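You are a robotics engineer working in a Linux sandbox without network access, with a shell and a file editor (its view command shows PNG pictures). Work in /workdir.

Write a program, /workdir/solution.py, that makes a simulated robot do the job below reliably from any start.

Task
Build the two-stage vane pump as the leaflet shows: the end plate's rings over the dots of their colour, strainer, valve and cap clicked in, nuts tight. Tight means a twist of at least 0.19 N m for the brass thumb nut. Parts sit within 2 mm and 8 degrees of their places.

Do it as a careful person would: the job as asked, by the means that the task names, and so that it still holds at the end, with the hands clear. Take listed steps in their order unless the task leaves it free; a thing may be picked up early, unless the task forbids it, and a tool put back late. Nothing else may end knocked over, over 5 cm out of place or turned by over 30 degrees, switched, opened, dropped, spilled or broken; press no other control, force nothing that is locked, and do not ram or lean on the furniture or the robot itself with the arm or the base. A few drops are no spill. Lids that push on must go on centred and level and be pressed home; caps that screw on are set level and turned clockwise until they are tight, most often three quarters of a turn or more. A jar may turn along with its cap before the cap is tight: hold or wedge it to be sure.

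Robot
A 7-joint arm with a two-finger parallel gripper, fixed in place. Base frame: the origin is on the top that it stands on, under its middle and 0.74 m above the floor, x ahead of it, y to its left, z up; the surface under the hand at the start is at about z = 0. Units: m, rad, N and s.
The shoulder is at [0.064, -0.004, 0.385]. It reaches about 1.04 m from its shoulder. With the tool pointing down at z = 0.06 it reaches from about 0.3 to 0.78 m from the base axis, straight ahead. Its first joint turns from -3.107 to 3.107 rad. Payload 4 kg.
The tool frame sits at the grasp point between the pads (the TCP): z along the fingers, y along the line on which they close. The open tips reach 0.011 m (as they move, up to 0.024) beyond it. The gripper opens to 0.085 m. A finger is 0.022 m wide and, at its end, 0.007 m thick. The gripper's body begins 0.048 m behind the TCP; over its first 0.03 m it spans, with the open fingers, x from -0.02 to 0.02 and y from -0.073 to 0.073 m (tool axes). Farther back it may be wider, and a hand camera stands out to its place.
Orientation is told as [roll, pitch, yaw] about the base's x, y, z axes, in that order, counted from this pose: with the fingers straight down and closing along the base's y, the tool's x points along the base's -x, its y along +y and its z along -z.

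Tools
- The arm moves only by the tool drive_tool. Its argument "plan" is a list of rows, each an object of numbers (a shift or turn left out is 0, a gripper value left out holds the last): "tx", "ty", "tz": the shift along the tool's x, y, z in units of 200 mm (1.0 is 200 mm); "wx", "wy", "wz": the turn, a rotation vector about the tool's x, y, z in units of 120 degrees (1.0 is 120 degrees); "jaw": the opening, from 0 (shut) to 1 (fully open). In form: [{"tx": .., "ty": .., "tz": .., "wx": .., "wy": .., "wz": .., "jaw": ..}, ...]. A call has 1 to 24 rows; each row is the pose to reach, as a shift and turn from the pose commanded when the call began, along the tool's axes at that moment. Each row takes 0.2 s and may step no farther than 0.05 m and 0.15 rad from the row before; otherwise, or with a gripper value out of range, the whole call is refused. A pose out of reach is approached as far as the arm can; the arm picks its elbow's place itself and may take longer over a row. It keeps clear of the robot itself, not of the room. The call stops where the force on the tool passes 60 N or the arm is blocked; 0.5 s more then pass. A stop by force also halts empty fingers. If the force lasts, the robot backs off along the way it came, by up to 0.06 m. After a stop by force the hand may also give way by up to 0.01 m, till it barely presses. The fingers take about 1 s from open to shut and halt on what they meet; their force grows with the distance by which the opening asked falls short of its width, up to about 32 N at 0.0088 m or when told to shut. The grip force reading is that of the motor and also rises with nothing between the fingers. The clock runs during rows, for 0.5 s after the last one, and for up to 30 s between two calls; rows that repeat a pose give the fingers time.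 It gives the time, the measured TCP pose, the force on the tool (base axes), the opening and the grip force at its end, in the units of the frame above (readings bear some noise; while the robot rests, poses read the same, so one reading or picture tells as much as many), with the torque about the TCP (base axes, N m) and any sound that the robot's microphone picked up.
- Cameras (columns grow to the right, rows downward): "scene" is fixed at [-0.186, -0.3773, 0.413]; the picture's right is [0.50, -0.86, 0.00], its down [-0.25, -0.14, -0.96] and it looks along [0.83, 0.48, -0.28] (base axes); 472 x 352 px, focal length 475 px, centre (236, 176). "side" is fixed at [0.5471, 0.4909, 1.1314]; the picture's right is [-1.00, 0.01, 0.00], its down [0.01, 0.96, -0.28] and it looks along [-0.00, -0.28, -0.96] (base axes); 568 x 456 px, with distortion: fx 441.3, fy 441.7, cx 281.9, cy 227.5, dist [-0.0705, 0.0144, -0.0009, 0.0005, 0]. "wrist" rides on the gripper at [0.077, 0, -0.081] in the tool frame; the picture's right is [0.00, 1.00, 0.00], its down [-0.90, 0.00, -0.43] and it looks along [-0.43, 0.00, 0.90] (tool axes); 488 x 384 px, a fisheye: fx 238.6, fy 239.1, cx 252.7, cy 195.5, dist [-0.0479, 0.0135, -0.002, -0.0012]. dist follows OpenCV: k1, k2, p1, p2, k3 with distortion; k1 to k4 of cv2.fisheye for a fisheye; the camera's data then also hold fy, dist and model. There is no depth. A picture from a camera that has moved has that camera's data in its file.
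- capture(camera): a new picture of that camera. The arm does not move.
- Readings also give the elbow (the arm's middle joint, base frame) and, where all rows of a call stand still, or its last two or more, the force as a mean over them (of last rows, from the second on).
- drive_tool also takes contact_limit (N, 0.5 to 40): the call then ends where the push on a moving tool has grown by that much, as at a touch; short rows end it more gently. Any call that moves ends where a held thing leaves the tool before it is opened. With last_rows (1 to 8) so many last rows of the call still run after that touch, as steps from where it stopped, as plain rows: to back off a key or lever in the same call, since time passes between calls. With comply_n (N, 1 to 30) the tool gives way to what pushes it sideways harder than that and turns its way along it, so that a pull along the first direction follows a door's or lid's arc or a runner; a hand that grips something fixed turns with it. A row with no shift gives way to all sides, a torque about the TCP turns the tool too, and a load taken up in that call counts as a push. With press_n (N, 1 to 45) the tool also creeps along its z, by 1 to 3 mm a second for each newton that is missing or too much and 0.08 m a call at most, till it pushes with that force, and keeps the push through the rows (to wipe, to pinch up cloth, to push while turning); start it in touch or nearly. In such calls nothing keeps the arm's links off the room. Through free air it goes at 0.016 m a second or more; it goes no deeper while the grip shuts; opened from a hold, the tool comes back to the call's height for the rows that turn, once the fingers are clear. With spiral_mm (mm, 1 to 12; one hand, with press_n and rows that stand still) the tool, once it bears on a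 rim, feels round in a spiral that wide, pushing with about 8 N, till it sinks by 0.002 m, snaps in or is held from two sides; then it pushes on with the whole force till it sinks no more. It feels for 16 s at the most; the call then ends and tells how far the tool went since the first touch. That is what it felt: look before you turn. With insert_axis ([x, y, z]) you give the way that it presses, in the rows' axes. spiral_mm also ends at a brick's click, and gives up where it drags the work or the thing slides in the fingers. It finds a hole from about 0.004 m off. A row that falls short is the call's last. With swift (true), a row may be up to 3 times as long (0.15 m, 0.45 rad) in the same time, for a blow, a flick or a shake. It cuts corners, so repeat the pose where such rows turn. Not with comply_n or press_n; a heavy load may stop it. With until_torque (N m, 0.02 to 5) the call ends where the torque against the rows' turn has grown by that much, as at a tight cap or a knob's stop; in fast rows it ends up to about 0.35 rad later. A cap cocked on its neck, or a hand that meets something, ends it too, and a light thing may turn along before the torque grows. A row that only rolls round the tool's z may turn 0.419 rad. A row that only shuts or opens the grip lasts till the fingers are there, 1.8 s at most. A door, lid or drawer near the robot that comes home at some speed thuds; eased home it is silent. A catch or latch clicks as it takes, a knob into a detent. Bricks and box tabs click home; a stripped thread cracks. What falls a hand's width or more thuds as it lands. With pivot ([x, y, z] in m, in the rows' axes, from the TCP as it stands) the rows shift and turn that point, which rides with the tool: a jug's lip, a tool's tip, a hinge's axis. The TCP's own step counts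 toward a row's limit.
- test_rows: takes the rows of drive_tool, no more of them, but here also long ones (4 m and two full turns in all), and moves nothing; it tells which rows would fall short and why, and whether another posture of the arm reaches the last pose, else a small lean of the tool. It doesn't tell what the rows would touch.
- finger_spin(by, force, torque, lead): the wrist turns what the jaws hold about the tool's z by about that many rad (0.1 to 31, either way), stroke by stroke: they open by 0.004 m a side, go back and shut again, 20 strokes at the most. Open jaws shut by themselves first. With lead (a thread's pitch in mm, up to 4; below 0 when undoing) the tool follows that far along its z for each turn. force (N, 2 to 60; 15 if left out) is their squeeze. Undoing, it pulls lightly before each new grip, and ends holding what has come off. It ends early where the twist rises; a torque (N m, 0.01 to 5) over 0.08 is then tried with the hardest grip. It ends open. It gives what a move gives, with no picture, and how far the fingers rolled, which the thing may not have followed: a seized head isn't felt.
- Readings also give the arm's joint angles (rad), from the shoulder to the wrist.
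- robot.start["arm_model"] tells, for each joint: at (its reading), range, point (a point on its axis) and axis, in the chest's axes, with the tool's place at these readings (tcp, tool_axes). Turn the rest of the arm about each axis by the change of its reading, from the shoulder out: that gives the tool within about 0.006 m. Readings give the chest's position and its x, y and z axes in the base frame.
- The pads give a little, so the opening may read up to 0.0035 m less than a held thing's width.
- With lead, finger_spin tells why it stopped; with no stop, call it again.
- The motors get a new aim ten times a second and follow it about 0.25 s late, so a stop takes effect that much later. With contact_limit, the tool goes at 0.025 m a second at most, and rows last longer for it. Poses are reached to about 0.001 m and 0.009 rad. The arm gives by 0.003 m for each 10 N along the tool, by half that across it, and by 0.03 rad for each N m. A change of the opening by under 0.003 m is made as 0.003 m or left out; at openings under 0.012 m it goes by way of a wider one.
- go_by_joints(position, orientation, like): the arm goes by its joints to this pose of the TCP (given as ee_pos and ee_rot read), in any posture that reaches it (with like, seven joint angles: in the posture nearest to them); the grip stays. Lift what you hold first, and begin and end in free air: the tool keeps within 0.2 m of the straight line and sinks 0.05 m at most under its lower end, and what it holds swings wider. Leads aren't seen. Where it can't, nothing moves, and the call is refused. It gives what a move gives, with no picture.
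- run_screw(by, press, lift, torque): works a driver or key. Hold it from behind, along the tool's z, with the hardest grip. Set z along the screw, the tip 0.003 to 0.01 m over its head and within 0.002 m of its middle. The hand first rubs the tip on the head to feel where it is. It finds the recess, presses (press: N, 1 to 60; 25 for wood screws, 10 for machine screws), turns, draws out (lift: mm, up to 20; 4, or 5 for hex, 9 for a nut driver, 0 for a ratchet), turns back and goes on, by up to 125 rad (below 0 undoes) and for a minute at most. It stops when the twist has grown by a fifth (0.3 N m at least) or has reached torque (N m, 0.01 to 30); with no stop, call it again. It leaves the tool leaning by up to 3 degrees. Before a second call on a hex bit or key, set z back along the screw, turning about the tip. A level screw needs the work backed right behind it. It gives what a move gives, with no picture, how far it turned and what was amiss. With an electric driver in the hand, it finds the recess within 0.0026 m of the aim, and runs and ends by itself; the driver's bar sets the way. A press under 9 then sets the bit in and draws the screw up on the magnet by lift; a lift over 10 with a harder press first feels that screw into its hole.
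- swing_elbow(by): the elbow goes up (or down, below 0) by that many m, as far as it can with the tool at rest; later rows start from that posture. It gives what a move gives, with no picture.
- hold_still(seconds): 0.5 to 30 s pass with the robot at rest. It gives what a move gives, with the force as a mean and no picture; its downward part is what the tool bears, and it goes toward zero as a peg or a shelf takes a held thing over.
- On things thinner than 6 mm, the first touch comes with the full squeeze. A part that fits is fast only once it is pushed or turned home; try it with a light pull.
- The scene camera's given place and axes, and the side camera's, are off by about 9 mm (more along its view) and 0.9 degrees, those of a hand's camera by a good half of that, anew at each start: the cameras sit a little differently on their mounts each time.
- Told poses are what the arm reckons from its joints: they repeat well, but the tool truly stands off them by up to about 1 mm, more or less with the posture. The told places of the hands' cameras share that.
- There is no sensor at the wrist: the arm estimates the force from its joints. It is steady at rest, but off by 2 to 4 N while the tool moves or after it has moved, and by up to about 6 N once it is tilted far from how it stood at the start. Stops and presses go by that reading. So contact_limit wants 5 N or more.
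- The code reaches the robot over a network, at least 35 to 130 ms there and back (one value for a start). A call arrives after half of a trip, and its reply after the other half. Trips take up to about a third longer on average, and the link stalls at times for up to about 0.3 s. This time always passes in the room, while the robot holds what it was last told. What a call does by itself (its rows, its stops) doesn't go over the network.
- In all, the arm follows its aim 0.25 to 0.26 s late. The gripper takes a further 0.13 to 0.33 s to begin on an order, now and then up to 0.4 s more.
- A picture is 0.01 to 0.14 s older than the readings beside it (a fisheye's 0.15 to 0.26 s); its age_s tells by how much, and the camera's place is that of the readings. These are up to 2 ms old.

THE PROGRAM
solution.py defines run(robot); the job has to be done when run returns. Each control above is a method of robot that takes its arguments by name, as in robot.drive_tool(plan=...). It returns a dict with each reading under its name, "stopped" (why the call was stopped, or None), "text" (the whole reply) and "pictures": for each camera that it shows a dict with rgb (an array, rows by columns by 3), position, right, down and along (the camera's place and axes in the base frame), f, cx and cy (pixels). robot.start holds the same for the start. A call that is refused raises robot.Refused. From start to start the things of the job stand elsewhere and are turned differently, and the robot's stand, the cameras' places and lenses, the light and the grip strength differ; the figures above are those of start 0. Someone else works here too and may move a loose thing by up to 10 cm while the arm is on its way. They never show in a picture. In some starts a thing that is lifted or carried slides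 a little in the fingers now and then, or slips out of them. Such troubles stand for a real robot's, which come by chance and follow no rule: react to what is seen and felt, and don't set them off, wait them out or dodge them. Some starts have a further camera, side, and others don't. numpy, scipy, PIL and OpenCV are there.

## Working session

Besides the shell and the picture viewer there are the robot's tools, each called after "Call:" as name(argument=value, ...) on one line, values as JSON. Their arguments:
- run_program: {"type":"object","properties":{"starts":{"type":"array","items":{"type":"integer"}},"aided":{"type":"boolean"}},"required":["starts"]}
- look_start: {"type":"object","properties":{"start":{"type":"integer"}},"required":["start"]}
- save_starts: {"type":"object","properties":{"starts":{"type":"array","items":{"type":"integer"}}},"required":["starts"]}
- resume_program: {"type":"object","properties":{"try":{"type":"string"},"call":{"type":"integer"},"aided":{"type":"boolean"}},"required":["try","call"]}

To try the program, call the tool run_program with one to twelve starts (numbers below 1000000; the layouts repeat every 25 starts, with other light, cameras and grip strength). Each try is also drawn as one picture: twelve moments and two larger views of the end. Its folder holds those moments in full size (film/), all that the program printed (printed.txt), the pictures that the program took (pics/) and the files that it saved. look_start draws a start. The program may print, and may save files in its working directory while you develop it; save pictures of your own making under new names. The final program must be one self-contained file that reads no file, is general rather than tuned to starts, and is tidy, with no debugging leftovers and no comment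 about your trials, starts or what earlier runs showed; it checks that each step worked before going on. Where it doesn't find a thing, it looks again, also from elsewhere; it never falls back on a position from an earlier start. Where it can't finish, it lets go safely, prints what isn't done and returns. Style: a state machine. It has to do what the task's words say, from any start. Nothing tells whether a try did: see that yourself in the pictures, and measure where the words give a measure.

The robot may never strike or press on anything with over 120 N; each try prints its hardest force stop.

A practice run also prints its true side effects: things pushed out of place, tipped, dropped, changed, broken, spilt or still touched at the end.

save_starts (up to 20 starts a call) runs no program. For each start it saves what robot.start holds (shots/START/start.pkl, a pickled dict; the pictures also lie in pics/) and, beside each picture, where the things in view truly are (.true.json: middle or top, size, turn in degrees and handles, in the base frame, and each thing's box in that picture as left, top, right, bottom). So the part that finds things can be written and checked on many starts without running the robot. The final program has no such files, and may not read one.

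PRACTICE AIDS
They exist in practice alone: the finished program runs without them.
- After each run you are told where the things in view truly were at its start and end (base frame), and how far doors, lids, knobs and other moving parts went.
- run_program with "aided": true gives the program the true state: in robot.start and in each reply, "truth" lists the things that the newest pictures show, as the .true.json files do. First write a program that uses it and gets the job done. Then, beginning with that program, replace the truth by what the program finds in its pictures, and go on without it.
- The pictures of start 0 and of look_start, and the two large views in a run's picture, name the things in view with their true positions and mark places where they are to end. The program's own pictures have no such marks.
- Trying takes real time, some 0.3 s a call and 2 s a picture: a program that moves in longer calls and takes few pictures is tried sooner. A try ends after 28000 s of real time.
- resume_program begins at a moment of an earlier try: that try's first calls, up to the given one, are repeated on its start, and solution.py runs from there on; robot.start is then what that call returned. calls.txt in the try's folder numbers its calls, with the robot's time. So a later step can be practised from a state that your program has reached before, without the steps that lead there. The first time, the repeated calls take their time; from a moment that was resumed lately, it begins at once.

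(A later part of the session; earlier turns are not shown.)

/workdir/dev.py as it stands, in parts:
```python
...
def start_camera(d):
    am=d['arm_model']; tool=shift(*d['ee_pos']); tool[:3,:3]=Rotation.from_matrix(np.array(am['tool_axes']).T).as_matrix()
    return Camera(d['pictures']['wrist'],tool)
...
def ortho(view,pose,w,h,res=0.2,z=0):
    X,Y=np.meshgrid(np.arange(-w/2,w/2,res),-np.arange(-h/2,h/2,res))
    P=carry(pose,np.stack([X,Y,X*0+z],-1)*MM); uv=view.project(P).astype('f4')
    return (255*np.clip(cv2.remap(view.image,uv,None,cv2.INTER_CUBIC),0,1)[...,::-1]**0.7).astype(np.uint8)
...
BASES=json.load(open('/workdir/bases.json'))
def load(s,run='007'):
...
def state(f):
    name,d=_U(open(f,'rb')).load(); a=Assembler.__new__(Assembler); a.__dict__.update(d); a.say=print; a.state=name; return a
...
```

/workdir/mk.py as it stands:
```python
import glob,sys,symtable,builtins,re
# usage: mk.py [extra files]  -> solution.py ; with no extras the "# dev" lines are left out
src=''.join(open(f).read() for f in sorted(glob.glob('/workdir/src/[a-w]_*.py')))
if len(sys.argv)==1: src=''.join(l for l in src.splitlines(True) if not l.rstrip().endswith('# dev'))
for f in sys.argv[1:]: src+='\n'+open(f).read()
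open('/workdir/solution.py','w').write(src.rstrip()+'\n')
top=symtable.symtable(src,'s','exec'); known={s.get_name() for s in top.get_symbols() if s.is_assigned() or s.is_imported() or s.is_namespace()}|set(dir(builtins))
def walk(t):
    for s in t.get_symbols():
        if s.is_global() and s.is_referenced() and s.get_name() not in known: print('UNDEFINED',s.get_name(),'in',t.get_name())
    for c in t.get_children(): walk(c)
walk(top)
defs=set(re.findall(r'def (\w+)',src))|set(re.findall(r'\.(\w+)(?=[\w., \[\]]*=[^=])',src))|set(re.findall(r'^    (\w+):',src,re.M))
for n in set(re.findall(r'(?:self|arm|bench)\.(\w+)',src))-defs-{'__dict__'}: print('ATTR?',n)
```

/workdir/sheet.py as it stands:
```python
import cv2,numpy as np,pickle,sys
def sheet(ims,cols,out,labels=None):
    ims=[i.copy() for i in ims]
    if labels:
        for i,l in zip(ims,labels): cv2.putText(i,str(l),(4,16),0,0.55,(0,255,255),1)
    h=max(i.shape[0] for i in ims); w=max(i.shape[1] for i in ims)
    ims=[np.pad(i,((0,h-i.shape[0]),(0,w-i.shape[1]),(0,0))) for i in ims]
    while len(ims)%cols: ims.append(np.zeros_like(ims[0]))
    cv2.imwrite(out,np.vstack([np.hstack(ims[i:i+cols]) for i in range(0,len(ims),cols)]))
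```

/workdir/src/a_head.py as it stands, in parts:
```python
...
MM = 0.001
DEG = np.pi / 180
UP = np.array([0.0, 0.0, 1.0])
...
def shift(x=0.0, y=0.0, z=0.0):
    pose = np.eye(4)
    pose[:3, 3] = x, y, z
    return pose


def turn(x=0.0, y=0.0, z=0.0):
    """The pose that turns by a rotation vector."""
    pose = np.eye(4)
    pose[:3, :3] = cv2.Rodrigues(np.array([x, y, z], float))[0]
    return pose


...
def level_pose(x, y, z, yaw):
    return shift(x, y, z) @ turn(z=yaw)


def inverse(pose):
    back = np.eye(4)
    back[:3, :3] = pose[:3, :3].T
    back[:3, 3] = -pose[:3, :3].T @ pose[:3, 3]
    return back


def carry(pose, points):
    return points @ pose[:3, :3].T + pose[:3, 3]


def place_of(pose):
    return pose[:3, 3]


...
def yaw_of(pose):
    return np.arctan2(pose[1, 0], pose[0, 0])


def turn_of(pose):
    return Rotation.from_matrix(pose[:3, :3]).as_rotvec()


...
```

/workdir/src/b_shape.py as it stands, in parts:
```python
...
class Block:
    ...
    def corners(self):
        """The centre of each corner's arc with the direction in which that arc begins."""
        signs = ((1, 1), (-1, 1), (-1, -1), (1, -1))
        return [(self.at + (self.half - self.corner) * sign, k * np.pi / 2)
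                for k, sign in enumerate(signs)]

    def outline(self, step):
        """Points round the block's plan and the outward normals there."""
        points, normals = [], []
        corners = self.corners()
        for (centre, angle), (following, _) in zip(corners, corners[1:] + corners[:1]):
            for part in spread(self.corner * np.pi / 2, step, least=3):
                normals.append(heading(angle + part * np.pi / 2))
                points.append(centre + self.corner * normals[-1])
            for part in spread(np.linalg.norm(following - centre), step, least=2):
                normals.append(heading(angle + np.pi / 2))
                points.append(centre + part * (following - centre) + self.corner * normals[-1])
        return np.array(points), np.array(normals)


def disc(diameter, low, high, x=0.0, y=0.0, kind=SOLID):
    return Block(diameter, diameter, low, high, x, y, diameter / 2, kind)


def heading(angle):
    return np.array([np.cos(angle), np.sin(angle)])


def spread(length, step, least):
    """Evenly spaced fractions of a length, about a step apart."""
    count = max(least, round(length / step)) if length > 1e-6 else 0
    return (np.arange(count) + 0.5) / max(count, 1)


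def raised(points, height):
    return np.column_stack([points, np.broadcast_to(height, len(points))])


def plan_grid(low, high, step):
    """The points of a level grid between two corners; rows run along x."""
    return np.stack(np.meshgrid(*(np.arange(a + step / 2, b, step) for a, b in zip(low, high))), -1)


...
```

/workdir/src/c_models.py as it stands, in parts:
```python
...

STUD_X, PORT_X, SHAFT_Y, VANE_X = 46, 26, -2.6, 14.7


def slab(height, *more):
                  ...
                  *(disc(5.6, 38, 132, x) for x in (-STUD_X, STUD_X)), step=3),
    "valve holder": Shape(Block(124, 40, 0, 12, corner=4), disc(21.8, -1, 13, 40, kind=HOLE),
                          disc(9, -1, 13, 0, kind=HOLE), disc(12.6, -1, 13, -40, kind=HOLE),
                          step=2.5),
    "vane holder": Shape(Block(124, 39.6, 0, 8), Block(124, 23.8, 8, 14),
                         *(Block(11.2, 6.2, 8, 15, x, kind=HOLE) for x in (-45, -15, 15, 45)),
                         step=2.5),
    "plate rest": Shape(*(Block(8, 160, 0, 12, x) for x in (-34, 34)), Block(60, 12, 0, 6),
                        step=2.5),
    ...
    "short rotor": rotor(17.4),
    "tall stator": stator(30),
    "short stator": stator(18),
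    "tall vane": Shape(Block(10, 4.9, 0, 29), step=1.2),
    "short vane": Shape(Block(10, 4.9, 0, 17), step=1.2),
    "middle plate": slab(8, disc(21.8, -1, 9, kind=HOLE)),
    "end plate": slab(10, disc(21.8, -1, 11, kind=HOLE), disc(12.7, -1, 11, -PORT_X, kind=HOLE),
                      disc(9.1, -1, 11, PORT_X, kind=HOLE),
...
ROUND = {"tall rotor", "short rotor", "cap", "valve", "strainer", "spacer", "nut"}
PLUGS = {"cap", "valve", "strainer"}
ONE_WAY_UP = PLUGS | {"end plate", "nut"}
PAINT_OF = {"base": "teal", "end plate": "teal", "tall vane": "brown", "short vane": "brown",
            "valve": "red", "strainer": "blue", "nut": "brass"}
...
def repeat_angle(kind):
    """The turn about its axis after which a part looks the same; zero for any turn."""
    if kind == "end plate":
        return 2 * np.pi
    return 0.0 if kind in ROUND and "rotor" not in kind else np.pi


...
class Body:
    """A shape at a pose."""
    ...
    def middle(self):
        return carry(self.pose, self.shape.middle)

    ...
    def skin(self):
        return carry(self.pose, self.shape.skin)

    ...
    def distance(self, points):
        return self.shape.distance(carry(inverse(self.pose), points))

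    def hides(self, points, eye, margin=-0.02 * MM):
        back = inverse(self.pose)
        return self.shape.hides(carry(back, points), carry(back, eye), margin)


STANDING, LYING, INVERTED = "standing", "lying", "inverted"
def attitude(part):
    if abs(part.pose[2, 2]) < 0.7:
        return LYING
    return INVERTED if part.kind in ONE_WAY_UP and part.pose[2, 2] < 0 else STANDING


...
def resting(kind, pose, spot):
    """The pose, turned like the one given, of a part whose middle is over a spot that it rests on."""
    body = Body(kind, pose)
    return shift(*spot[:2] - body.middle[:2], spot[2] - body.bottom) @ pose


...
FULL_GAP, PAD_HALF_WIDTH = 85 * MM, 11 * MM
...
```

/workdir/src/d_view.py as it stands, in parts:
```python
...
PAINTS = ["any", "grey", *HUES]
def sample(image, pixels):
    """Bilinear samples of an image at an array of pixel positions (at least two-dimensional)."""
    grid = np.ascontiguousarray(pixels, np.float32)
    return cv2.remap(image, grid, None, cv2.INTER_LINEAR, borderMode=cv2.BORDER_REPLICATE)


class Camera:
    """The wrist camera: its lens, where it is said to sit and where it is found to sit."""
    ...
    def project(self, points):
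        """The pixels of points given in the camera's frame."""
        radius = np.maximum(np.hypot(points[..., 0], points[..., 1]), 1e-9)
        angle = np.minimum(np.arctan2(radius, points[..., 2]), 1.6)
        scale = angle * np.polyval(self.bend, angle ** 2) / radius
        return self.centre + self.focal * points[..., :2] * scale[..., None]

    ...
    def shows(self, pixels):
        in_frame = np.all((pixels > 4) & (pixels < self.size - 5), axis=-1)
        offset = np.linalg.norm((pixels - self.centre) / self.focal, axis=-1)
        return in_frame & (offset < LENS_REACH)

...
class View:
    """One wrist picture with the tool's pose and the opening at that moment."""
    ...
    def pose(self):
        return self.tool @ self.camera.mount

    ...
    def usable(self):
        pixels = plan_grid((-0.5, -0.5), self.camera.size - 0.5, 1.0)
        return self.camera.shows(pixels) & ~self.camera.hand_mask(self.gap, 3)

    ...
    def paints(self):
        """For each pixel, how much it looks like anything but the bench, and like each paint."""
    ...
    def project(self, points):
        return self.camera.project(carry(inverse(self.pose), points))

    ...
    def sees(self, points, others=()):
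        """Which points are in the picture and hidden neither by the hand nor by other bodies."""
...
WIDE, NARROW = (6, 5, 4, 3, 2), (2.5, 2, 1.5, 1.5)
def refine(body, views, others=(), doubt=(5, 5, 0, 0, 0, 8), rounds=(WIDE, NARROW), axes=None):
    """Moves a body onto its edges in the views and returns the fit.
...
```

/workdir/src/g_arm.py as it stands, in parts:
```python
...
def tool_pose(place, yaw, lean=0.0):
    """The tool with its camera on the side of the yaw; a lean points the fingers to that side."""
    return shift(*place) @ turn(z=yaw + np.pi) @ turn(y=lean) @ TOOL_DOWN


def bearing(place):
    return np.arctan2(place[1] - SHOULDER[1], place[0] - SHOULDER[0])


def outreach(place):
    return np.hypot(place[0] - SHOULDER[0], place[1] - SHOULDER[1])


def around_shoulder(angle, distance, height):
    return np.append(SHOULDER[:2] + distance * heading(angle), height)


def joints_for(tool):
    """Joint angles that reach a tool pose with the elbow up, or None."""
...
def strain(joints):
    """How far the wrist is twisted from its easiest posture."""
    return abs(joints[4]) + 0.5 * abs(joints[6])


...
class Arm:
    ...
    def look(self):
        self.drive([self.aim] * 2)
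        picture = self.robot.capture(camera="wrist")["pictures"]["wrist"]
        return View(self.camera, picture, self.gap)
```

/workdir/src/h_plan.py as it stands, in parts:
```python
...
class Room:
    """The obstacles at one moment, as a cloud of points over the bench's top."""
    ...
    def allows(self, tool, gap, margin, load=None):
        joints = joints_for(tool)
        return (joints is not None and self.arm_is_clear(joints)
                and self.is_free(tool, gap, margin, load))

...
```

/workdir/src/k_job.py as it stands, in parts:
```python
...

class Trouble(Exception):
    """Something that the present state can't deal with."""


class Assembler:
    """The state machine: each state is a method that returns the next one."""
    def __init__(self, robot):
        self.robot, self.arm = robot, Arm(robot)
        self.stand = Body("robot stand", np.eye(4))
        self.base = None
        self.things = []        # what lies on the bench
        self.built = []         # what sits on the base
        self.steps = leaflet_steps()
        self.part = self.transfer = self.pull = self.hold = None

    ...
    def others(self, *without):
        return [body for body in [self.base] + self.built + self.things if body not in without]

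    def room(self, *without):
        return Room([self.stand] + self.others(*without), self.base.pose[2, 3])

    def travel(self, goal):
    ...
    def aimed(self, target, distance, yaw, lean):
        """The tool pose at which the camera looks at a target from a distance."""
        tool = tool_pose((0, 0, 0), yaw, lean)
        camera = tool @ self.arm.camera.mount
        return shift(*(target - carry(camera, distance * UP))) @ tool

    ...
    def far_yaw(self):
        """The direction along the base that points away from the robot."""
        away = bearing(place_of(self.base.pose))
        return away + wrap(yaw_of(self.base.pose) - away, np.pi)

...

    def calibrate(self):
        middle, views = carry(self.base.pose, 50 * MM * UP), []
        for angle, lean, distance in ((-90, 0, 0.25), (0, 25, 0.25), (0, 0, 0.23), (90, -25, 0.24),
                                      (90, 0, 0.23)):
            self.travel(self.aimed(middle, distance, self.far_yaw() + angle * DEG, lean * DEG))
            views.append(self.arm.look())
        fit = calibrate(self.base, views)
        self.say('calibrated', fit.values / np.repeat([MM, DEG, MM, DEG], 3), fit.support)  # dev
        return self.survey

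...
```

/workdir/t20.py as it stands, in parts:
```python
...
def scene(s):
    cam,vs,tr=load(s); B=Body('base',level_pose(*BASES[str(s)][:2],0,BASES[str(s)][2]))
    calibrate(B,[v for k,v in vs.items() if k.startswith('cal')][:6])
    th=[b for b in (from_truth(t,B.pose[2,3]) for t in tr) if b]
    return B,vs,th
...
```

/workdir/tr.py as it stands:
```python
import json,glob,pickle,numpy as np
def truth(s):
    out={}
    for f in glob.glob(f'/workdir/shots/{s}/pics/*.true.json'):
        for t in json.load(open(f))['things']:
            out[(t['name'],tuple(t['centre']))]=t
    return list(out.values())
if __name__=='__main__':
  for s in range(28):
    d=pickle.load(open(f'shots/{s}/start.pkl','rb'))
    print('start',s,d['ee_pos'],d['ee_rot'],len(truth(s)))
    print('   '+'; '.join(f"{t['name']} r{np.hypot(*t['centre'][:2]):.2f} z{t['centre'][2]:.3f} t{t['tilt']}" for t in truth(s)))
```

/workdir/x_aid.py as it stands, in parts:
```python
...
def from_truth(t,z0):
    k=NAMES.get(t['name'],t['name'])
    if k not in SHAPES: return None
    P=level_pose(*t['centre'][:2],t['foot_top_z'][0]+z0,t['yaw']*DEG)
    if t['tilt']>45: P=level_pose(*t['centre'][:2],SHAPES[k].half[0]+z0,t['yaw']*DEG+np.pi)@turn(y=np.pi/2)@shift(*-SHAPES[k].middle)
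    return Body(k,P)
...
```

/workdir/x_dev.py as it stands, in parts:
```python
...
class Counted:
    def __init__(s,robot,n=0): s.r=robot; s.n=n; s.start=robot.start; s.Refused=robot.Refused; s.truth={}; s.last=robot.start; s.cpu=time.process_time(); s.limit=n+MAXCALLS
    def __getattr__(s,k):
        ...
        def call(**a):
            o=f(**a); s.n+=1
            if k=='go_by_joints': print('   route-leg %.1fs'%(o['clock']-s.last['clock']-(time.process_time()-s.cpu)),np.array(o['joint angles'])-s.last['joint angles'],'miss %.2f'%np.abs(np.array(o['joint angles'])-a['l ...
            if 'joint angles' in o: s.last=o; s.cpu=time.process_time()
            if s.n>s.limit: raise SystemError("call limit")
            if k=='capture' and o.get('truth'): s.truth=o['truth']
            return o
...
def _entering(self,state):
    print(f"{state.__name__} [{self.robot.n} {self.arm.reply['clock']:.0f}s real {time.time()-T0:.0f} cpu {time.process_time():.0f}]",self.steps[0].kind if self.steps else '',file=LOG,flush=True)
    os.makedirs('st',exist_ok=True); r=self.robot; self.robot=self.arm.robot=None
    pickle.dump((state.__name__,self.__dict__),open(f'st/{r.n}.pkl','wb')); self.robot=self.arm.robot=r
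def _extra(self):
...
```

```bash
cd /workdir && cat > src/e_find.py <<'E'


# ---------------------------------------------------------------------------------------------
# Finding things
# ---------------------------------------------------------------------------------------------

def edge_field(image, floor):
    """Edge directions as (cos, sin) of twice their angle, scaled to one where they are strong."""
    image = image.reshape(*image.shape[:2], -1)
    along, across = (cv2.Sobel(image, -1, *order, scale=1 / 8).reshape(image.shape)
                     for order in ((1, 0), (0, 1)))
    edges = np.dstack([np.sum(along ** 2 - across ** 2, 2), np.sum(2 * along * across, 2)])
    return edges / (np.linalg.norm(edges, axis=2, keepdims=True) + floor ** 2)


class Mosaic:
    """Several views laid over each other on level planes, in a frame that stands on the bench."""

    def __init__(self, views, frame, half, cell, screens=()):
        self.views, self.frame, self.cell, self.screens = views, frame, cell, screens
        self.low = -np.array(half)
        self.grid = plan_grid(self.low, half, cell).astype(np.float32)
        self.layers = {}

    def cell_of(self, points):
        return (points[..., :2] - self.low) / self.cell - 0.5

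    def window(self, place, reach):
        centre = carry(inverse(self.frame), place)
        low, high = (np.maximum(self.cell_of(centre + side), 0).astype(int) for side in (-reach, reach))
        return slice(low[1], high[1]), slice(low[0], high[0])

    def screened(self, eye, height):
        """The cells of a plane that the screens hide from an eye."""
        mask = np.zeros(self.grid.shape[:2], np.uint8)
        for body in self.screens:
            for block in body.shape.solids:
                points = carry(inverse(self.frame) @ body.pose, block.hull)
                points = points[(points[:, 2] > height + 2 * MM) & (points[:, 2] < eye[2] - 20 * MM)]
                if len(points):
                    points = eye + (points - eye) * (height - eye[2]) / (points[:, 2:] - eye[2])
                    cv2.fillConvexPoly(mask, cv2.convexHull(self.cell_of(points).astype(np.int32)), 1)
        return cv2.dilate(mask, np.ones((3, 3))) > 0

    def sightings(self, height):
        """For each view: its window in the grid, the pixels of those cells and their weights."""
        for view in self.views:
            eye = carry(inverse(self.frame), view.eye)
            window = self.window(view.eye, 1.3 * eye[2])
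            cells = self.grid[window]
            if min(cells.shape[:2]) < 3:
                continue
            points = np.dstack([cells, np.full_like(cells[..., 0], height)])
            pixels = view.camera.project(carry((inverse(view.pose) @ self.frame).astype("f4"), points))
            weight = (eye[2] / np.linalg.norm(points - eye.astype("f4"), axis=2)) ** 5
            weight *= sample(view.usable.astype(np.float32), pixels) > 0.99
            yield view, window, pixels, weight * ~self.screened(eye, height)[window]

    def layer(self, height):
        """The edge field and the paints on the plane at about a height; zero where none sees it."""
        level = round(height / (2 * self.cell))
        if level not in self.layers:
            sums = np.zeros((*self.grid.shape[:2], 3 + len(PAINTS)), np.float32)
            for view, window, pixels, weight in self.sightings(2 * self.cell * level):
                edges = edge_field(sample(view.tones, pixels), 0.03)
                values = np.dstack([edges, sample(view.paints, pixels), np.ones_like(weight)])
                sums[window] += weight[..., None] * values
            self.layers[level] = sums[..., :-1] / (sums[..., -1:] + 0.02)
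        return self.layers[level]

    def matches(self, kind, pose, count, where=None):
        """The likeliest bodies of a kind that lie as at a pose, but shifted and turned.

        Each comes with a score for the outline and paint of a level cut near its top.
        """
        body = Body(kind, pose)
        height = cut_height(body)
        window = np.s_[:, :] if where is None else self.window(*where)
        layer = self.layer(height)[window]
        if min(layer.shape[:2]) < 3:
            return []
        planes = [np.ascontiguousarray(layer[..., k]) for k in (0, 1, 2 + paint_index(kind))]
        best, turns = np.zeros(layer.shape[:2], np.float32), np.zeros(layer.shape[:2])
        for angle in search_angles(body, 2 * self.cell):
            kernels = cut_kernels(Body(kind, turn(z=angle) @ pose), height - 0.5 * MM, self.cell)
            score = sum(cv2.filter2D(plane, -1, kernel, borderType=cv2.BORDER_CONSTANT)
                        for plane, kernel in zip(planes, kernels))
            turns[score > best] = angle
            best = np.maximum(best, score)
        peaks = np.argwhere((best == ndimage.maximum_filter(best, 7)) & (best > 0.15))
        peaks = sorted(map(tuple, peaks), key=lambda cell: -best[cell])[:count]
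        spots = [level_pose(*self.grid[window][cell], 0, turns[cell]) for cell in peaks]
        return [(best[cell], Body(kind, self.frame @ spot @ pose)) for cell, spot in zip(peaks, spots)]

    def clutter(self, known):
        """Points that look like something from every side, but belong to no known body."""
        found, below = [], True
        for height in np.arange(4, 110, 8) * MM:
            bench, seen = np.zeros((2, *self.grid.shape[:2]), np.float32)
            for view, window, pixels, weight in self.sightings(height):
                bench[window] += (weight > 0) * (sample(view.paints[..., 0].copy(), pixels) < 0.5)
                seen[window] += weight > 0
            below = below & (seen > 1) & (bench == 0)
            solid = ndimage.binary_opening(below)
            shell = solid & ~ndimage.binary_erosion(solid, iterations=2)
            found.append(raised(self.grid[::2, ::2][shell[::2, ::2]], height))
        points = carry(self.frame, np.vstack(found))
        footprints = cKDTree(np.vstack([body.skin[:, :2] for body in known]))
        return points[footprints.query(points[:, :2])[0] > 12 * MM]


def paint_index(kind):
    return PAINTS.index(PAINT_OF.get(kind, "grey"))


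def cut_height(body):
    """The height at which a body's outline looks most alike from all sides."""
    if body.kind in ROUND and attitude(body) == LYING:
        return body.middle[2]
    points = body.skin
    reach = np.linalg.norm((points - body.middle)[:, :2], axis=1)
    return 38 * MM if body.kind == "base" else points[reach > 0.9 * reach.max(), 2].max()


def search_angles(body, step):
    """The turns at which a body's outline differs by about a step."""
    if body.kind in ROUND and attitude(body) != LYING and not repeat_angle(body.kind):
        return [0.0]
    period = 2 * np.pi if body.kind in ONE_WAY_UP and attitude(body) == LYING else np.pi
    return period * spread(period * body.shape.span, step, least=8)


def cut_kernels(body, height, cell):
    """Weights for the edge field and the paint round a body whose middle is over the origin."""
    reach = (np.ceil(body.shape.span / cell) + 4.5) * cell
    cells = plan_grid((-reach, -reach), (reach, reach), cell)
    outside = body.distance(np.dstack([cells, np.full_like(cells[..., 0], height)]))
    inside = (outside < 0).astype(np.float32)
    ring = cv2.dilate(inside, np.ones((7, 7))) - cv2.dilate(inside, np.ones((3, 3)))
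    slope = edge_field(cv2.GaussianBlur(inside, (0, 0), 0.7), 0.25)
    slope /= 2 * np.linalg.norm(slope, axis=2).sum()
    return slope[..., 0], slope[..., 1], (inside / inside.sum() - ring / ring.sum()) / 2


def rest_poses(kind, height):
    """The poses in which a thing can rest at a height, with its middle over the origin."""
    poses = [np.eye(4)]
    if kind in ONE_WAY_UP:
        poses.append(turn(x=np.pi))
    if kind in ROUND or kind in VANES:
        poses.append(turn(y=np.pi / 2))
    if kind in VANES or "stator" in kind:
        poses.append(turn(x=np.pi / 2))
    return [resting(kind, pose, height * UP) for pose in poses]


def best_views(body, views, others, count):
    """The views that show most of a body, and largest."""
    points = body.skin[body.skin[:, 2] > body.middle[2] - 1 * MM]
    points = points[::1 + len(points) // 30]
    views = sorted(views, key=lambda view: np.linalg.norm(view.eye - body.middle))[:2 * count]
    merits = [view.sees(points, others).mean() / np.linalg.norm(view.eye - body.middle) ** 2
              for view in views]
    return [views[k] for k in np.argsort(merits)[::-1][:count] if merits[k] > 0.2 * max(merits)]


def paint_share(body, views, others, points=None, paint=None):
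    """How much of what the views show of a body's faces, or of some points on it, has a paint."""
    points = body.shape.skin[::1 + len(body.shape.skin) // 300] if points is None else points
    index = PAINTS.index(paint or PAINT_OF.get(body.kind, "grey"))
    shares = [np.zeros(1)]
    for view in views:
        shown = carry(body.pose, points[~body.shape.hides(points, carry(inverse(body.pose), view.eye))])
        shown = shown[view.sees(shown, others)]
        if len(shown):
            shares.append(sample(view.paints, view.project(shown)[None])[0, :, index])
    return np.concatenate(shares).mean()


def neighbours(body, bodies, reach):
    return [other for other in bodies if other is not body
            and np.linalg.norm(other.middle - body.middle) < other.shape.span + body.shape.span + reach]


def overlap(first, second):
    """How deep two bodies reach into each other."""
    return -min(first.distance(second.skin).min(), second.distance(first.skin).min())


def locate_base(views, screens):
    """The body that is most like the pump's base in some views, and its fit."""
    centre = np.mean([view.eye for view in views], axis=0)
    mosaic = Mosaic(views, shift(*centre[:2]), (0.6, 0.6), 3 * MM, screens)
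    found = [(0.0, None)]
    for _, match in mosaic.matches("base", np.eye(4), 3):
        for angle in (0, np.pi):
            base = Body("base", match.pose @ turn(z=angle))
            fit = refine(base, views, screens, doubt=(8, 8, 4, 1, 1, 5), rounds=(WIDE, WIDE, NARROW))
            face = base.shape.skin[np.abs(base.shape.skin[:, 2] - 30 * MM) < 9 * MM]
            found.append((fit.support * paint_share(base, views, screens, face), base))
    return max(found, key=lambda f: f[0])


def locate_leaflet(views, base, screens):
    """The leaning leaflet that stands beside the base, and the support of its fit."""
    along = np.linspace(-0.2, 0.2, 9)
    paper = [(x, 0, z) for x in along for z in (0.012, 0.04, 0.1)]
    sides = [(x, 0, z) for x in (-0.22, 0.22) for z in (0.02, 0.04, 0.06)]
    lean = turn(x=-LEAFLET_LEAN)
    points = np.vstack([carry(lean, np.array(paper + sides)), [(x, -0.008, 0) for x in along]])
    weights = np.repeat([1 / len(paper), -0.5 / len(sides), -0.5 / len(along)], [len(paper), len(sides), len(along)])
    spots = raised(plan_grid((-0.2, 0.08), (0.2, 0.4), 8 * MM).reshape(-1, 2), 0.0)
    found = []
    for side, angle in itertools.product((0, np.pi), np.arange(-15, 16, 2.5) * DEG):
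        frame = base.pose @ turn(z=side + angle)
        values = np.zeros((2, len(spots), len(points)))
        for view in views:
            pixels = view.project(carry(frame, spots[:, None] + points))
            shown = view.camera.shows(pixels) * sample(view.usable.astype(np.float32), pixels)
            values += shown * sample(view.paints, pixels)[..., 0], shown
        score = (values[0] + 0.05) / (values[1] + 0.1) @ weights
        found.append((score.max(), frame @ shift(*spots[score.argmax()]) @ lean))
    leaflet = Body("leaflet", max(found, key=lambda f: f[0])[1])
    fit = refine(leaflet, views, screens, doubt=(10, 10, 0, 0, 0, 3), rounds=(WIDE, WIDE, NARROW))
    return fit.support, leaflet


TIERS = (("tall stator", "short stator", "middle plate", "end plate", "valve holder", "vane holder"),
         ("plate rest",), (*ROUND, *VANES))
LEDGES = {"base": 8 * MM, "vane holder": 8 * MM, "valve holder": 8 * MM, "plate rest": 12 * MM}


class Finder:
    """Finds the loose things in a set of views, the large ones first."""

    def __init__(self, views, base, fixed):
        self.views, self.base, self.fixed = views, base, fixed
        self.floor = base.pose[2, 3]
        self.coarse, self.fine = (Mosaic(views, base.pose, (0.62, 0.36), cell, fixed)
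                                  for cell in (3 * MM, 1.5 * MM))
        self.found = []

    def guesses(self, kind):
        """Rough poses for a kind of thing: on the bench, on a ledge or on the plate rest."""
        places = [(0.0, None)]
        if kind in TIERS[2]:
            places += [(LEDGES[body.kind], (body.middle, body.shape.radius))
                       for body in self.fixed + self.found if body.kind in LEDGES]
        elif kind.endswith("plate"):
            places.append((LEDGES["plate rest"], None))
        mosaic = self.fine if kind in TIERS[2] else self.coarse
        matches = [match for height, where in places for pose in rest_poses(kind, height)
                   for match in mosaic.matches(kind, pose, 6, where)]
        return sorted(matches, key=lambda match: -match[0])

    def collides(self, body, depth):
        return any(overlap(body, other) > depth for other in neighbours(body, self.fixed + self.found, 0))

    def judge(self, body):
        """Fits a body to the views and tells how well its edges and its paint agree with them."""
        others = neighbours(body, self.fixed + self.found, 80 * MM)
        views = best_views(body, self.views, others, 4)
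        on_floor = body.bottom < self.floor + 2 * MM
        fit = refine(body, views, others, doubt=(3, 3, 0 if on_floor else 2, 0, 0, 8), rounds=((4, 3, 2.5), NARROW))
        return fit.support, paint_share(body, views, others), fit.count
E
python3 - <<'E'
import re
p='/workdir/src/b_shape.py'; s=open(p).read()
s=s.replace('''        return np.array(points), np.array(normals)

''','''        return np.array(points), np.array(normals)

    @cached_property
    def hull(self):
        """Points on rings from the block's underside to its top."""
        ring = np.vstack([self.outline(20 * MM)[0], [centre for centre, _ in self.corners()]])
        return np.vstack([raised(ring, z) for z in np.linspace(self.low, self.high, 30)])

''',1); open(p,'w').write(s)
p='/workdir/src/c_models.py'; s=open(p).read()
s=s.replace('''PLUGS = {"cap", "valve", "strainer"}
''','''PLUGS = {"cap", "valve", "strainer"}
VANES = {"tall vane", "short vane"}
''').replace('''STUD_X, PORT_X, SHAFT_Y, VANE_X = 46, 26, -2.6, 14.7
''','''STUD_X, PORT_X, SHAFT_Y, VANE_X = 46, 26, -2.6, 14.7
LEAFLET_LEAN = 29.6 * DEG
'''); open(p,'w').write(s)
E
cat > t23.py <<'E'
from dev import *
for s in map(int,sys.argv[1:]):
    d=pickle.load(open(f'shots/{s}/start.pkl','rb')); cam=start_camera(d); v=View(cam,d['pictures']['wrist'],d['finger_gap'])
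    t0=time.process_time(); sc,b=locate_base([v],[]); B=level_pose(*BASES[str(s%25)][:2],0,BASES[str(s%25)][2])
    e=inverse(B)@b.pose if b else np.eye(4)
    print(s,'%.2f'%sc,place_of(e)/MM,'%.0f'%(yaw_of(e)/DEG),'%.1fs'%(time.process_time()-t0))
E
timeout 500 python3 t23.py $(seq 0 24)
```

```text
0 0.60 [  2.08  12.39 -11.96] -1 2.8s
1 0.78 [-1.3  -0.91 -2.55] 0 2.8s
2 0.62 [-0.69  6.34 -2.84] 1 2.8s
3 0.65 [-0.03  1.61 -0.71] 0 2.9s
4 0.60 [ 0.44 -0.62  1.79] -0 2.9s
5 0.64 [ 0.35  2.63 -1.38] -0 2.9s
6 0.73 [-3.07 -3.09 -3.23] -0 2.8s
7 0.82 [-1.23 -0.23 -7.55] 0 2.8s
8 0.81 [-1.64  0.04 -2.92] -0 2.8s
9 0.71 [-0.2   0.65  0.71] -0 2.8s
10 0.71 [-0.81  1.05 -2.61] 0 2.8s
11 0.61 [-2.88  7.74 -9.79] 2 2.8s
12 0.49 [-7.96  3.13 -6.26] -1 2.8s
13 0.59 [ 2.43  8.57 -9.85] -3 2.8s
14 0.83 [-0.65  0.01  3.  ] -0 2.8s
15 0.66 [ 0.53 -0.87  4.01] -0 2.8s
16 0.80 [-4.48 -0.28 -5.55] -0 2.8s
17 0.83 [-0.04 -0.13  1.6 ] -0 2.8s
18 0.74 [-8.06 -2.19 -8.03] -0 2.9s
19 0.75 [-4.93 -4.81 -8.75] -1 2.9s
20 0.78 [-2.84 -1.22 -4.25] -0 2.8s
21 0.70 [-10.68  -5.39  -7.03] -0 2.7s
22 0.64 [ 0.46  8.96 -6.66] 0 2.7s
23 0.80 [-1.41  0.3  -1.17] 0 2.7s
24 0.61 [ 0.91 -0.08  2.18] -1 2.8s
```

```bash
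cd /workdir && cat > t24.py <<'E'
from t20 import *
ims=[]
for s in (0,13,23):
    B,vs,th=scene(s); row=[]
    for k in ('cal2','cal1','sur10'):
        v=vs[k]; row.append(ortho(v,B.pose@shift(0,-0.0267,0.022)@turn(x=np.pi/2),130,44,res=0.3))
    ims.append(np.hstack(row))
    V=[v for k,v in vs.items() if k.startswith('cal')][:5]
    for side in (-1,1):
        P=np.array([(side*x,-26.7,z) for x in range(16,48,2) for z in range(10,38,2)])*MM
        print(s,side,paint_share(B,V,[],P,'red'),paint_share(B,V,[],P,'blue'))
    t0=time.process_time(); sup,L=locate_leaflet([vs['high'],vs['cal0']],B,[B]); e=inverse(B.pose)@L.pose; print(sup,place_of(e)/MM,yaw_of(e)/DEG,time.process_time()-t0)
    f=refine(L,list(vs.values()),[B],doubt=(5,5,3,2,2,2)); e=inverse(B.pose)@L.pose; print(f.support,place_of(e)/MM,turn_of(e)/DEG)
cv2.imwrite('v/a.png',np.vstack(ims))
E
timeout 500 python3 t24.py
```

```text
0 -1 0.0 0.17060239490137907
0 1 0.13631991644176816 8.73758311606224e-07
0.9194070464546774 [-18.84 231.12   0.01] -3.2738125767722246 0.9432544230000002
0.746844649240576 [-19.   228.52   2.96] [-29.89   0.99  -2.95]
13 -1 0.0 0.16619516327099915
13 1 0.13743963533386944 6.152418397787687e-05
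0.9773017079604713 [-41.21 212.74  -0.  ] -1.725109309549714 0.8600182410000006
0.8012902884175324 [-41.14 210.56   2.45] [-30.14   0.55  -1.56]
23 -1 0.0 0.138469996100338
23 1 0.11525821558045525 0.0
0.9450307095247282 [ 35.15 239.92   0.  ] -2.0938609263497314 0.8140996630000004
0.7748138538557459 [ 35.18 237.18   2.67] [-29.87   0.58  -1.9 ]
```

View /workdir/v/a.png

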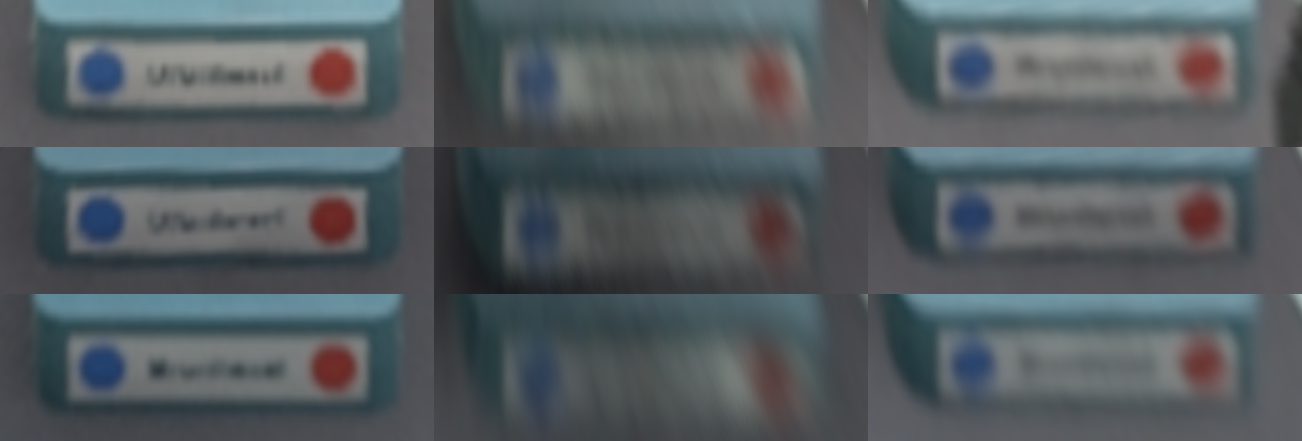

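```bash
cd /workdir && python3 - <<'E'
p='/workdir/src/k_job.py'; s=open(p).read()
s=s.replace('''        self.base = None
        self.things = []        # what lies on the bench
''','''        self.base = self.leaflet = None
        self.floor = HEADROOM   # all that isn't known lies below this height
        self.sweep = iter(np.array([0, 45, -45, 90, -90, 20, -20, 135, -135]) * DEG)
        self.rounds = 0         # how often the bench has been surveyed
        self.things = []        # what lies on the bench
        self.clutter = []       # points on things that have no model
''')
s=s.replace('''class Trouble(Exception):''','''HEADROOM = 0.27


class Trouble(Exception):''')
s=s.replace('''        return [body for body in [self.base] + self.built + self.things if body not in without]

    def room(self, *without):
        return Room([self.stand] + self.others(*without), self.base.pose[2, 3])
''','''        bodies = [self.base, self.leaflet] + self.built + self.things
        return [body for body in bodies if body and body not in without]

    def room(self, *without):
        return Room([self.stand] + self.others(*without), self.floor, self.clutter)
''')
s=s.replace('''    def calibrate(self):
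''','''    def find_base(self):
        """Looks for the pump's base, from one place after the other."""
        merit, base = locate_base([self.arm.look()], [self.stand])
        self.say('base', merit)  # dev
        if merit > 0.3:
            self.base = base
            return self.overlook
        angle = next(self.sweep, None)
        if angle is None:
            raise Trouble("the pump's base is nowhere to be seen")
        self.travel(tool_pose(around_shoulder(angle, 0.42, 0.38), angle))
        return self.find_base

    def overlook(self):
        """Makes sure of the base from high above, and finds the leaflet that stands beside it."""
        views, self.floor = [], HEADROOM
        place = around_shoulder(bearing(self.base.middle), np.clip(outreach(self.base.middle), 0.3, 0.52), 0.35)
        for angle in (90, 0, -90):
            self.travel(tool_pose(place, self.far_yaw() + angle * DEG))
            views.append(self.arm.look())
        merit, base = locate_base(views, [self.stand])
        if merit < 0.4:
            raise Trouble("what looked like the base isn't it")
        support, leaflet = locate_leaflet(views, base, [base])
        self.say('overlook', merit, support)  # dev
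        if support < 0.5:
            raise Trouble("the leaflet isn't to be seen")
        self.base, self.leaflet, self.floor = base, leaflet, 0.0
        self.cal_views = views  # dev
        return self.calibrate

    def look_at(self, target, yaw, distance):
        """A view of a point from the first pose that has room, or None."""
        room = self.room()
        for angle, lean in itertools.product((0, 40, -40, 80, -80), (15, 28, 0, 40, -15, 52, -30)):
            tool = self.aimed(target, distance, yaw + angle * DEG, lean * DEG)
            if tool[2, 3] > 0.14 and room.allows(tool, FULL_GAP, 30 * MM) and strain(joints_for(tool)) < 2:
                self.travel(tool)
                return self.arm.look()
        return None

    def survey(self):
        """Looks over the whole bench, each time from other places, and finds what lies there."""
        offset = 0.06 * heading(2.4 * self.rounds) * (self.rounds > 0)
        columns = (0.36, 0.18, 0.0, -0.2, -0.4)
        spots = [(x, -0.11) for x in columns] + [(x, 0.11) for x in columns[::-1]]
        targets = carry(self.base.pose, raised(np.array(spots) + offset, 0.0))
        views = [self.look_at(target, bearing(target), 0.29) for target in targets]
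        views = [view for view in views if view]
        self.rounds += 1
        return self.collected(views)  # dev

    def calibrate(self):
''')
s=s.replace('''        self.say('calibrated',''','''        self.floor = self.base.pose[2, 3]
        self.cal_views += views  # dev
        self.say('calibrated',''')
open(p,'w').write(s)
E
cat > x_col2.py <<'E'
def _collected(self,views):
    pk=lambda v: dict(image=np.round(v.raw).astype('u1'),tool=v.tool,gap=v.gap)
    pickle.dump(dict(cam=self.arm.camera.__dict__,cal=[pk(v) for v in self.cal_views],sur=[pk(v) for v in views],base=self.base.pose,leaflet=self.leaflet.pose,truth=list(self.robot.all.values())),open('data.pkl','wb'))
    self.say('collected',len(views)); return None
Assembler.collected=_collected
E
python3 - <<'E'
p='/workdir/x_dev.py'; s=open(p).read()
s=s.replace("s.truth={};","s.truth={}; s.all={};").replace("s.truth=o['truth']","s.truth=o['truth']; s.all.update({(t['name'],tuple(t['centre'])):t for t in s.truth})")
s+='''
_vinit=View.__init__
def _vi(self,camera,picture,gap): _vinit(self,camera,picture,gap); self.raw=picture['rgb']
View.__init__=_vi
'''
s=s.replace("pickle.dump((state.__name__,self.__dict__)","pickle.dump((state.__name__,{k:v for k,v in self.__dict__.items() if k not in('cal_views','views')})")
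open(p,'w').write(s)
E
rm -f resume.json; python3 mk.py x_tab.py x_dev.py x_col2.py
```

```text
ATTR? astype
```

Call:
run_program(starts=[0,3], aided=true)

```text
start 0: the program ran to its end; ended at 87 s after 57 calls; force stops 0; side effects: none; picture: runs/017_start0/film.png
truly, at the start (base frame, m): tall stator middle [0.772, 0.382, 0.015], turned 166.0 degrees; tall rotor middle [0.649, 0.14, 0.015], turned -121.0 degrees; tall vane middle [0.63, 0.384, 0.023], turned -111.0 degrees; tall vane middle [0.619, 0.356, 0.023], turned -111.0 degrees; middle plate middle [0.381, 0.013, 0.016], turned -124.0 degrees; short stator middle [0.909, 0.308, 0.009], turned 86.0 degrees; short rotor middle [0.617, 0.498, 0.009], turned 35.0 degrees; short vane middle [0.463, 0.371, 0.009], turned -9.0 degrees; end plate middle [0.456, -0.038, 0.017], turned -124.0 degrees; steel spacer middle [0.476, -0.25, 0.008], turned -95.0 degrees; steel spacer middle [0.645, 0.045, 0.008], turned 15.0 degrees; inlet strainer middle [0.388, -0.135, 0.009], turned 44.0 degrees; exhaust valve middle [0.438, 0.219, 0.009], turned -119.0 degrees; shaft cap middle [0.61, 0.078, 0.009], turned -180.0 degrees; brass thumb nut middle [0.347, 0.188, 0.007], turned 131.0 degrees; brass thumb nut middle [0.263, 0.135, 0.007], turned 18.0 degrees
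truly, at the end (base frame, m): tall stator middle [0.772, 0.382, 0.015], turned 166.0 degrees; tall rotor middle [0.649, 0.14, 0.015], turned -121.0 degrees; tall vane middle [0.63, 0.384, 0.023], turned -111.0 degrees; tall vane middle [0.619, 0.356, 0.023], turned -111.0 degrees; middle plate middle [0.381, 0.013, 0.016], turned -124.0 degrees; short stator middle [0.909, 0.308, 0.009], turned 86.0 degrees; short rotor middle [0.617, 0.498, 0.009], turned 35.0 degrees; short vane middle [0.562, 0.16, 0.017], turned -49.0 degrees; short vane middle [0.463, 0.371, 0.009], turned -9.0 degrees; end plate middle [0.456, -0.038, 0.017], turned -124.0 degrees; steel spacer middle [0.476, -0.25, 0.008], turned -95.0 degrees; steel spacer middle [0.645, 0.045, 0.008], turned 15.0 degrees; inlet strainer middle [0.388, -0.135, 0.009], turned 44.0 degrees; exhaust valve middle [0.438, 0.219, 0.009], turned -119.0 degrees; shaft cap middle [0.61, 0.078, 0.009], turned -180.0 degrees; brass thumb nut middle [0.347, 0.188, 0.007], turned 131.0 degrees

start 3: the program ran to its end; ended at 95 s after 56 calls; force stops 0; side effects: none; picture: runs/017_start3/film.png
truly, at the start (base frame, m): tall stator middle [0.327, -0.657, 0.015], turned -38.0 degrees; tall rotor middle [0.518, -0.663, 0.015], turned 13.0 degrees; tall vane middle [0.427, -0.483, 0.023], turned 110.0 degrees; tall vane middle [0.416, -0.455, 0.023], turned 110.0 degrees; middle plate middle [0.083, -0.396, 0.016], turned 119.0 degrees; short stator middle [0.355, -0.815, 0.009], turned -140.0 degrees; short rotor middle [0.357, -0.534, 0.009], turned 7.0 degrees; short vane middle [0.177, -0.668, 0.009], turned -46.0 degrees; short vane middle [0.307, -0.42, 0.009], turned -36.0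 degrees; end plate middle [0.005, -0.44, 0.017], turned 119.0 degrees; steel spacer middle [-0.095, -0.404, 0.008], turned -122.0 degrees; steel spacer middle [0.157, -0.467, 0.008], turned 84.0 degrees; inlet strainer middle [0.178, -0.603, 0.009], turned 2.0 degrees; exhaust valve middle [-0.167, -0.412, 0.009], turned 98.0 degrees; shaft cap middle [0.143, -0.635, 0.009], turned 163.0 degrees; brass thumb nut middle [0.093, -0.24, 0.007], turned -179.0 degrees
truly, at the end (base frame, m): tall stator middle [0.327, -0.657, 0.015], turned -38.0 degrees; tall rotor middle [0.518, -0.663, 0.015], turned 13.0 degrees; tall vane middle [0.427, -0.483, 0.023], turned 110.0 degrees; tall vane middle [0.416, -0.455, 0.023], turned 110.0 degrees; middle plate middle [0.083, -0.396, 0.016], turned 119.0 degrees; short stator middle [0.355, -0.815, 0.009], turned -140.0 degrees; short rotor middle [0.357, -0.534, 0.009], turned 7.0 degrees; short vane middle [0.177, -0.668, 0.009], turned -46.0 degrees; short vane middle [0.307, -0.42, 0.009], turned -36.0 degrees; end plate middle [0.005, -0.44, 0.017], turned 119.0 degrees; steel spacer middle [-0.095, -0.404, 0.008], turned -122.0 degrees; steel spacer middle [0.157, -0.467, 0.008], turned 84.0 degrees; inlet strainer middle [0.178, -0.603, 0.009], turned 2.0 degrees; exhaust valve middle [-0.167, -0.412, 0.009], turned 98.0 degrees; shaft cap middle [0.143, -0.635, 0.009], turned 163.0 degrees; brass thumb nut middle [0.093, -0.24, 0.007], turned -179.0 degrees
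```

```bash
cd /workdir && cat runs/017_start0/log.txt | cut -c1-200 | head -40; cat >> dev.py <<'E'
exec(open('/workdir/x_aid.py').read().split('def _find_base')[0])
def data(s):
    """calibrated camera, views, base, leaflet, truth bodies from the newest collecting run of a start"""
    f=sorted(glob.glob(f'/workdir/runs/0[1-9][0-9]_start{s}/data.pkl'))[-1]; d=pickle.load(open(f,'rb'))
    cam=Camera.__new__(Camera); cam.__dict__.update(d['cam'])
    def mk(w):
        T=w['tool']@cam.told_mount; v=View(cam,dict(rgb=w['image'],position=T[:3,3],right=T[:3,0],down=T[:3,1],along=T[:3,2]),w['gap']); return v
    th=[]
    for t in d['truth']:
        b=from_truth(t,d['base'][2,3])
        if b: b.t=t; th.append(b)
    return [mk(w) for w in d['cal']],[mk(w) for w in d['sur']],Body('base',d['base']),Body('leaflet',d['leaflet']),th
E
cat > t25.py <<'E'
from dev import *
cal,sur,B,L,th=data(int(sys.argv[1]))
print(sorted(b.kind for b in th))
sheet([cv2.resize((v.image[...,::-1]*255).astype('u1'),None,fx=.7,fy=.7,interpolation=cv2.INTER_AREA) for v in cal[:2]+sur],4,'v/a.png')
E
python3 t25.py 0
```

```text
find_base [0 0s real 0 cpu 0] tall rotor
   [2 1s] base 0.59218529841533
overlook [2 1s real 3 cpu 3] tall rotor
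   [2 1s] route 1
   [5 7s] route 1
   [8 13s] route 1
   [11 20s] overlook 0.5696883955886397 0.7829754798886185
calibrate [11 20s real 14 cpu 7] tall rotor
   [11 20s] route 1
   [14 27s] route 1
   [17 38s] route 1
   [20 43s] route 1
   [23 47s] route 1
   [26 52s] calibrated [-3.68 -0.95 -9.07 -0.47  0.53 -0.4  -0.59 -0.17  6.52  0.23  0.16  0.55] 0.745639944669027
survey [26 52s real 24 cpu 8] tall rotor
   [26 52s] route 2
   [30 60s] route 1
   [33 63s] route 1
   [36 66s] route 1
   [39 68s] route 1
   [42 72s] route 1
   [45 75s] route 1
   [48 78s] route 1
   [51 82s] route 1
   [54 84s] route 1
   [57 87s] collected 10
['cap', 'end plate', 'middle plate', 'nut', 'nut', 'short rotor', 'short stator', 'short vane', 'short vane', 'spacer', 'spacer', 'strainer', 'tall rotor', 'tall stator', 'tall vane', 'tall vane', 'valve']
```

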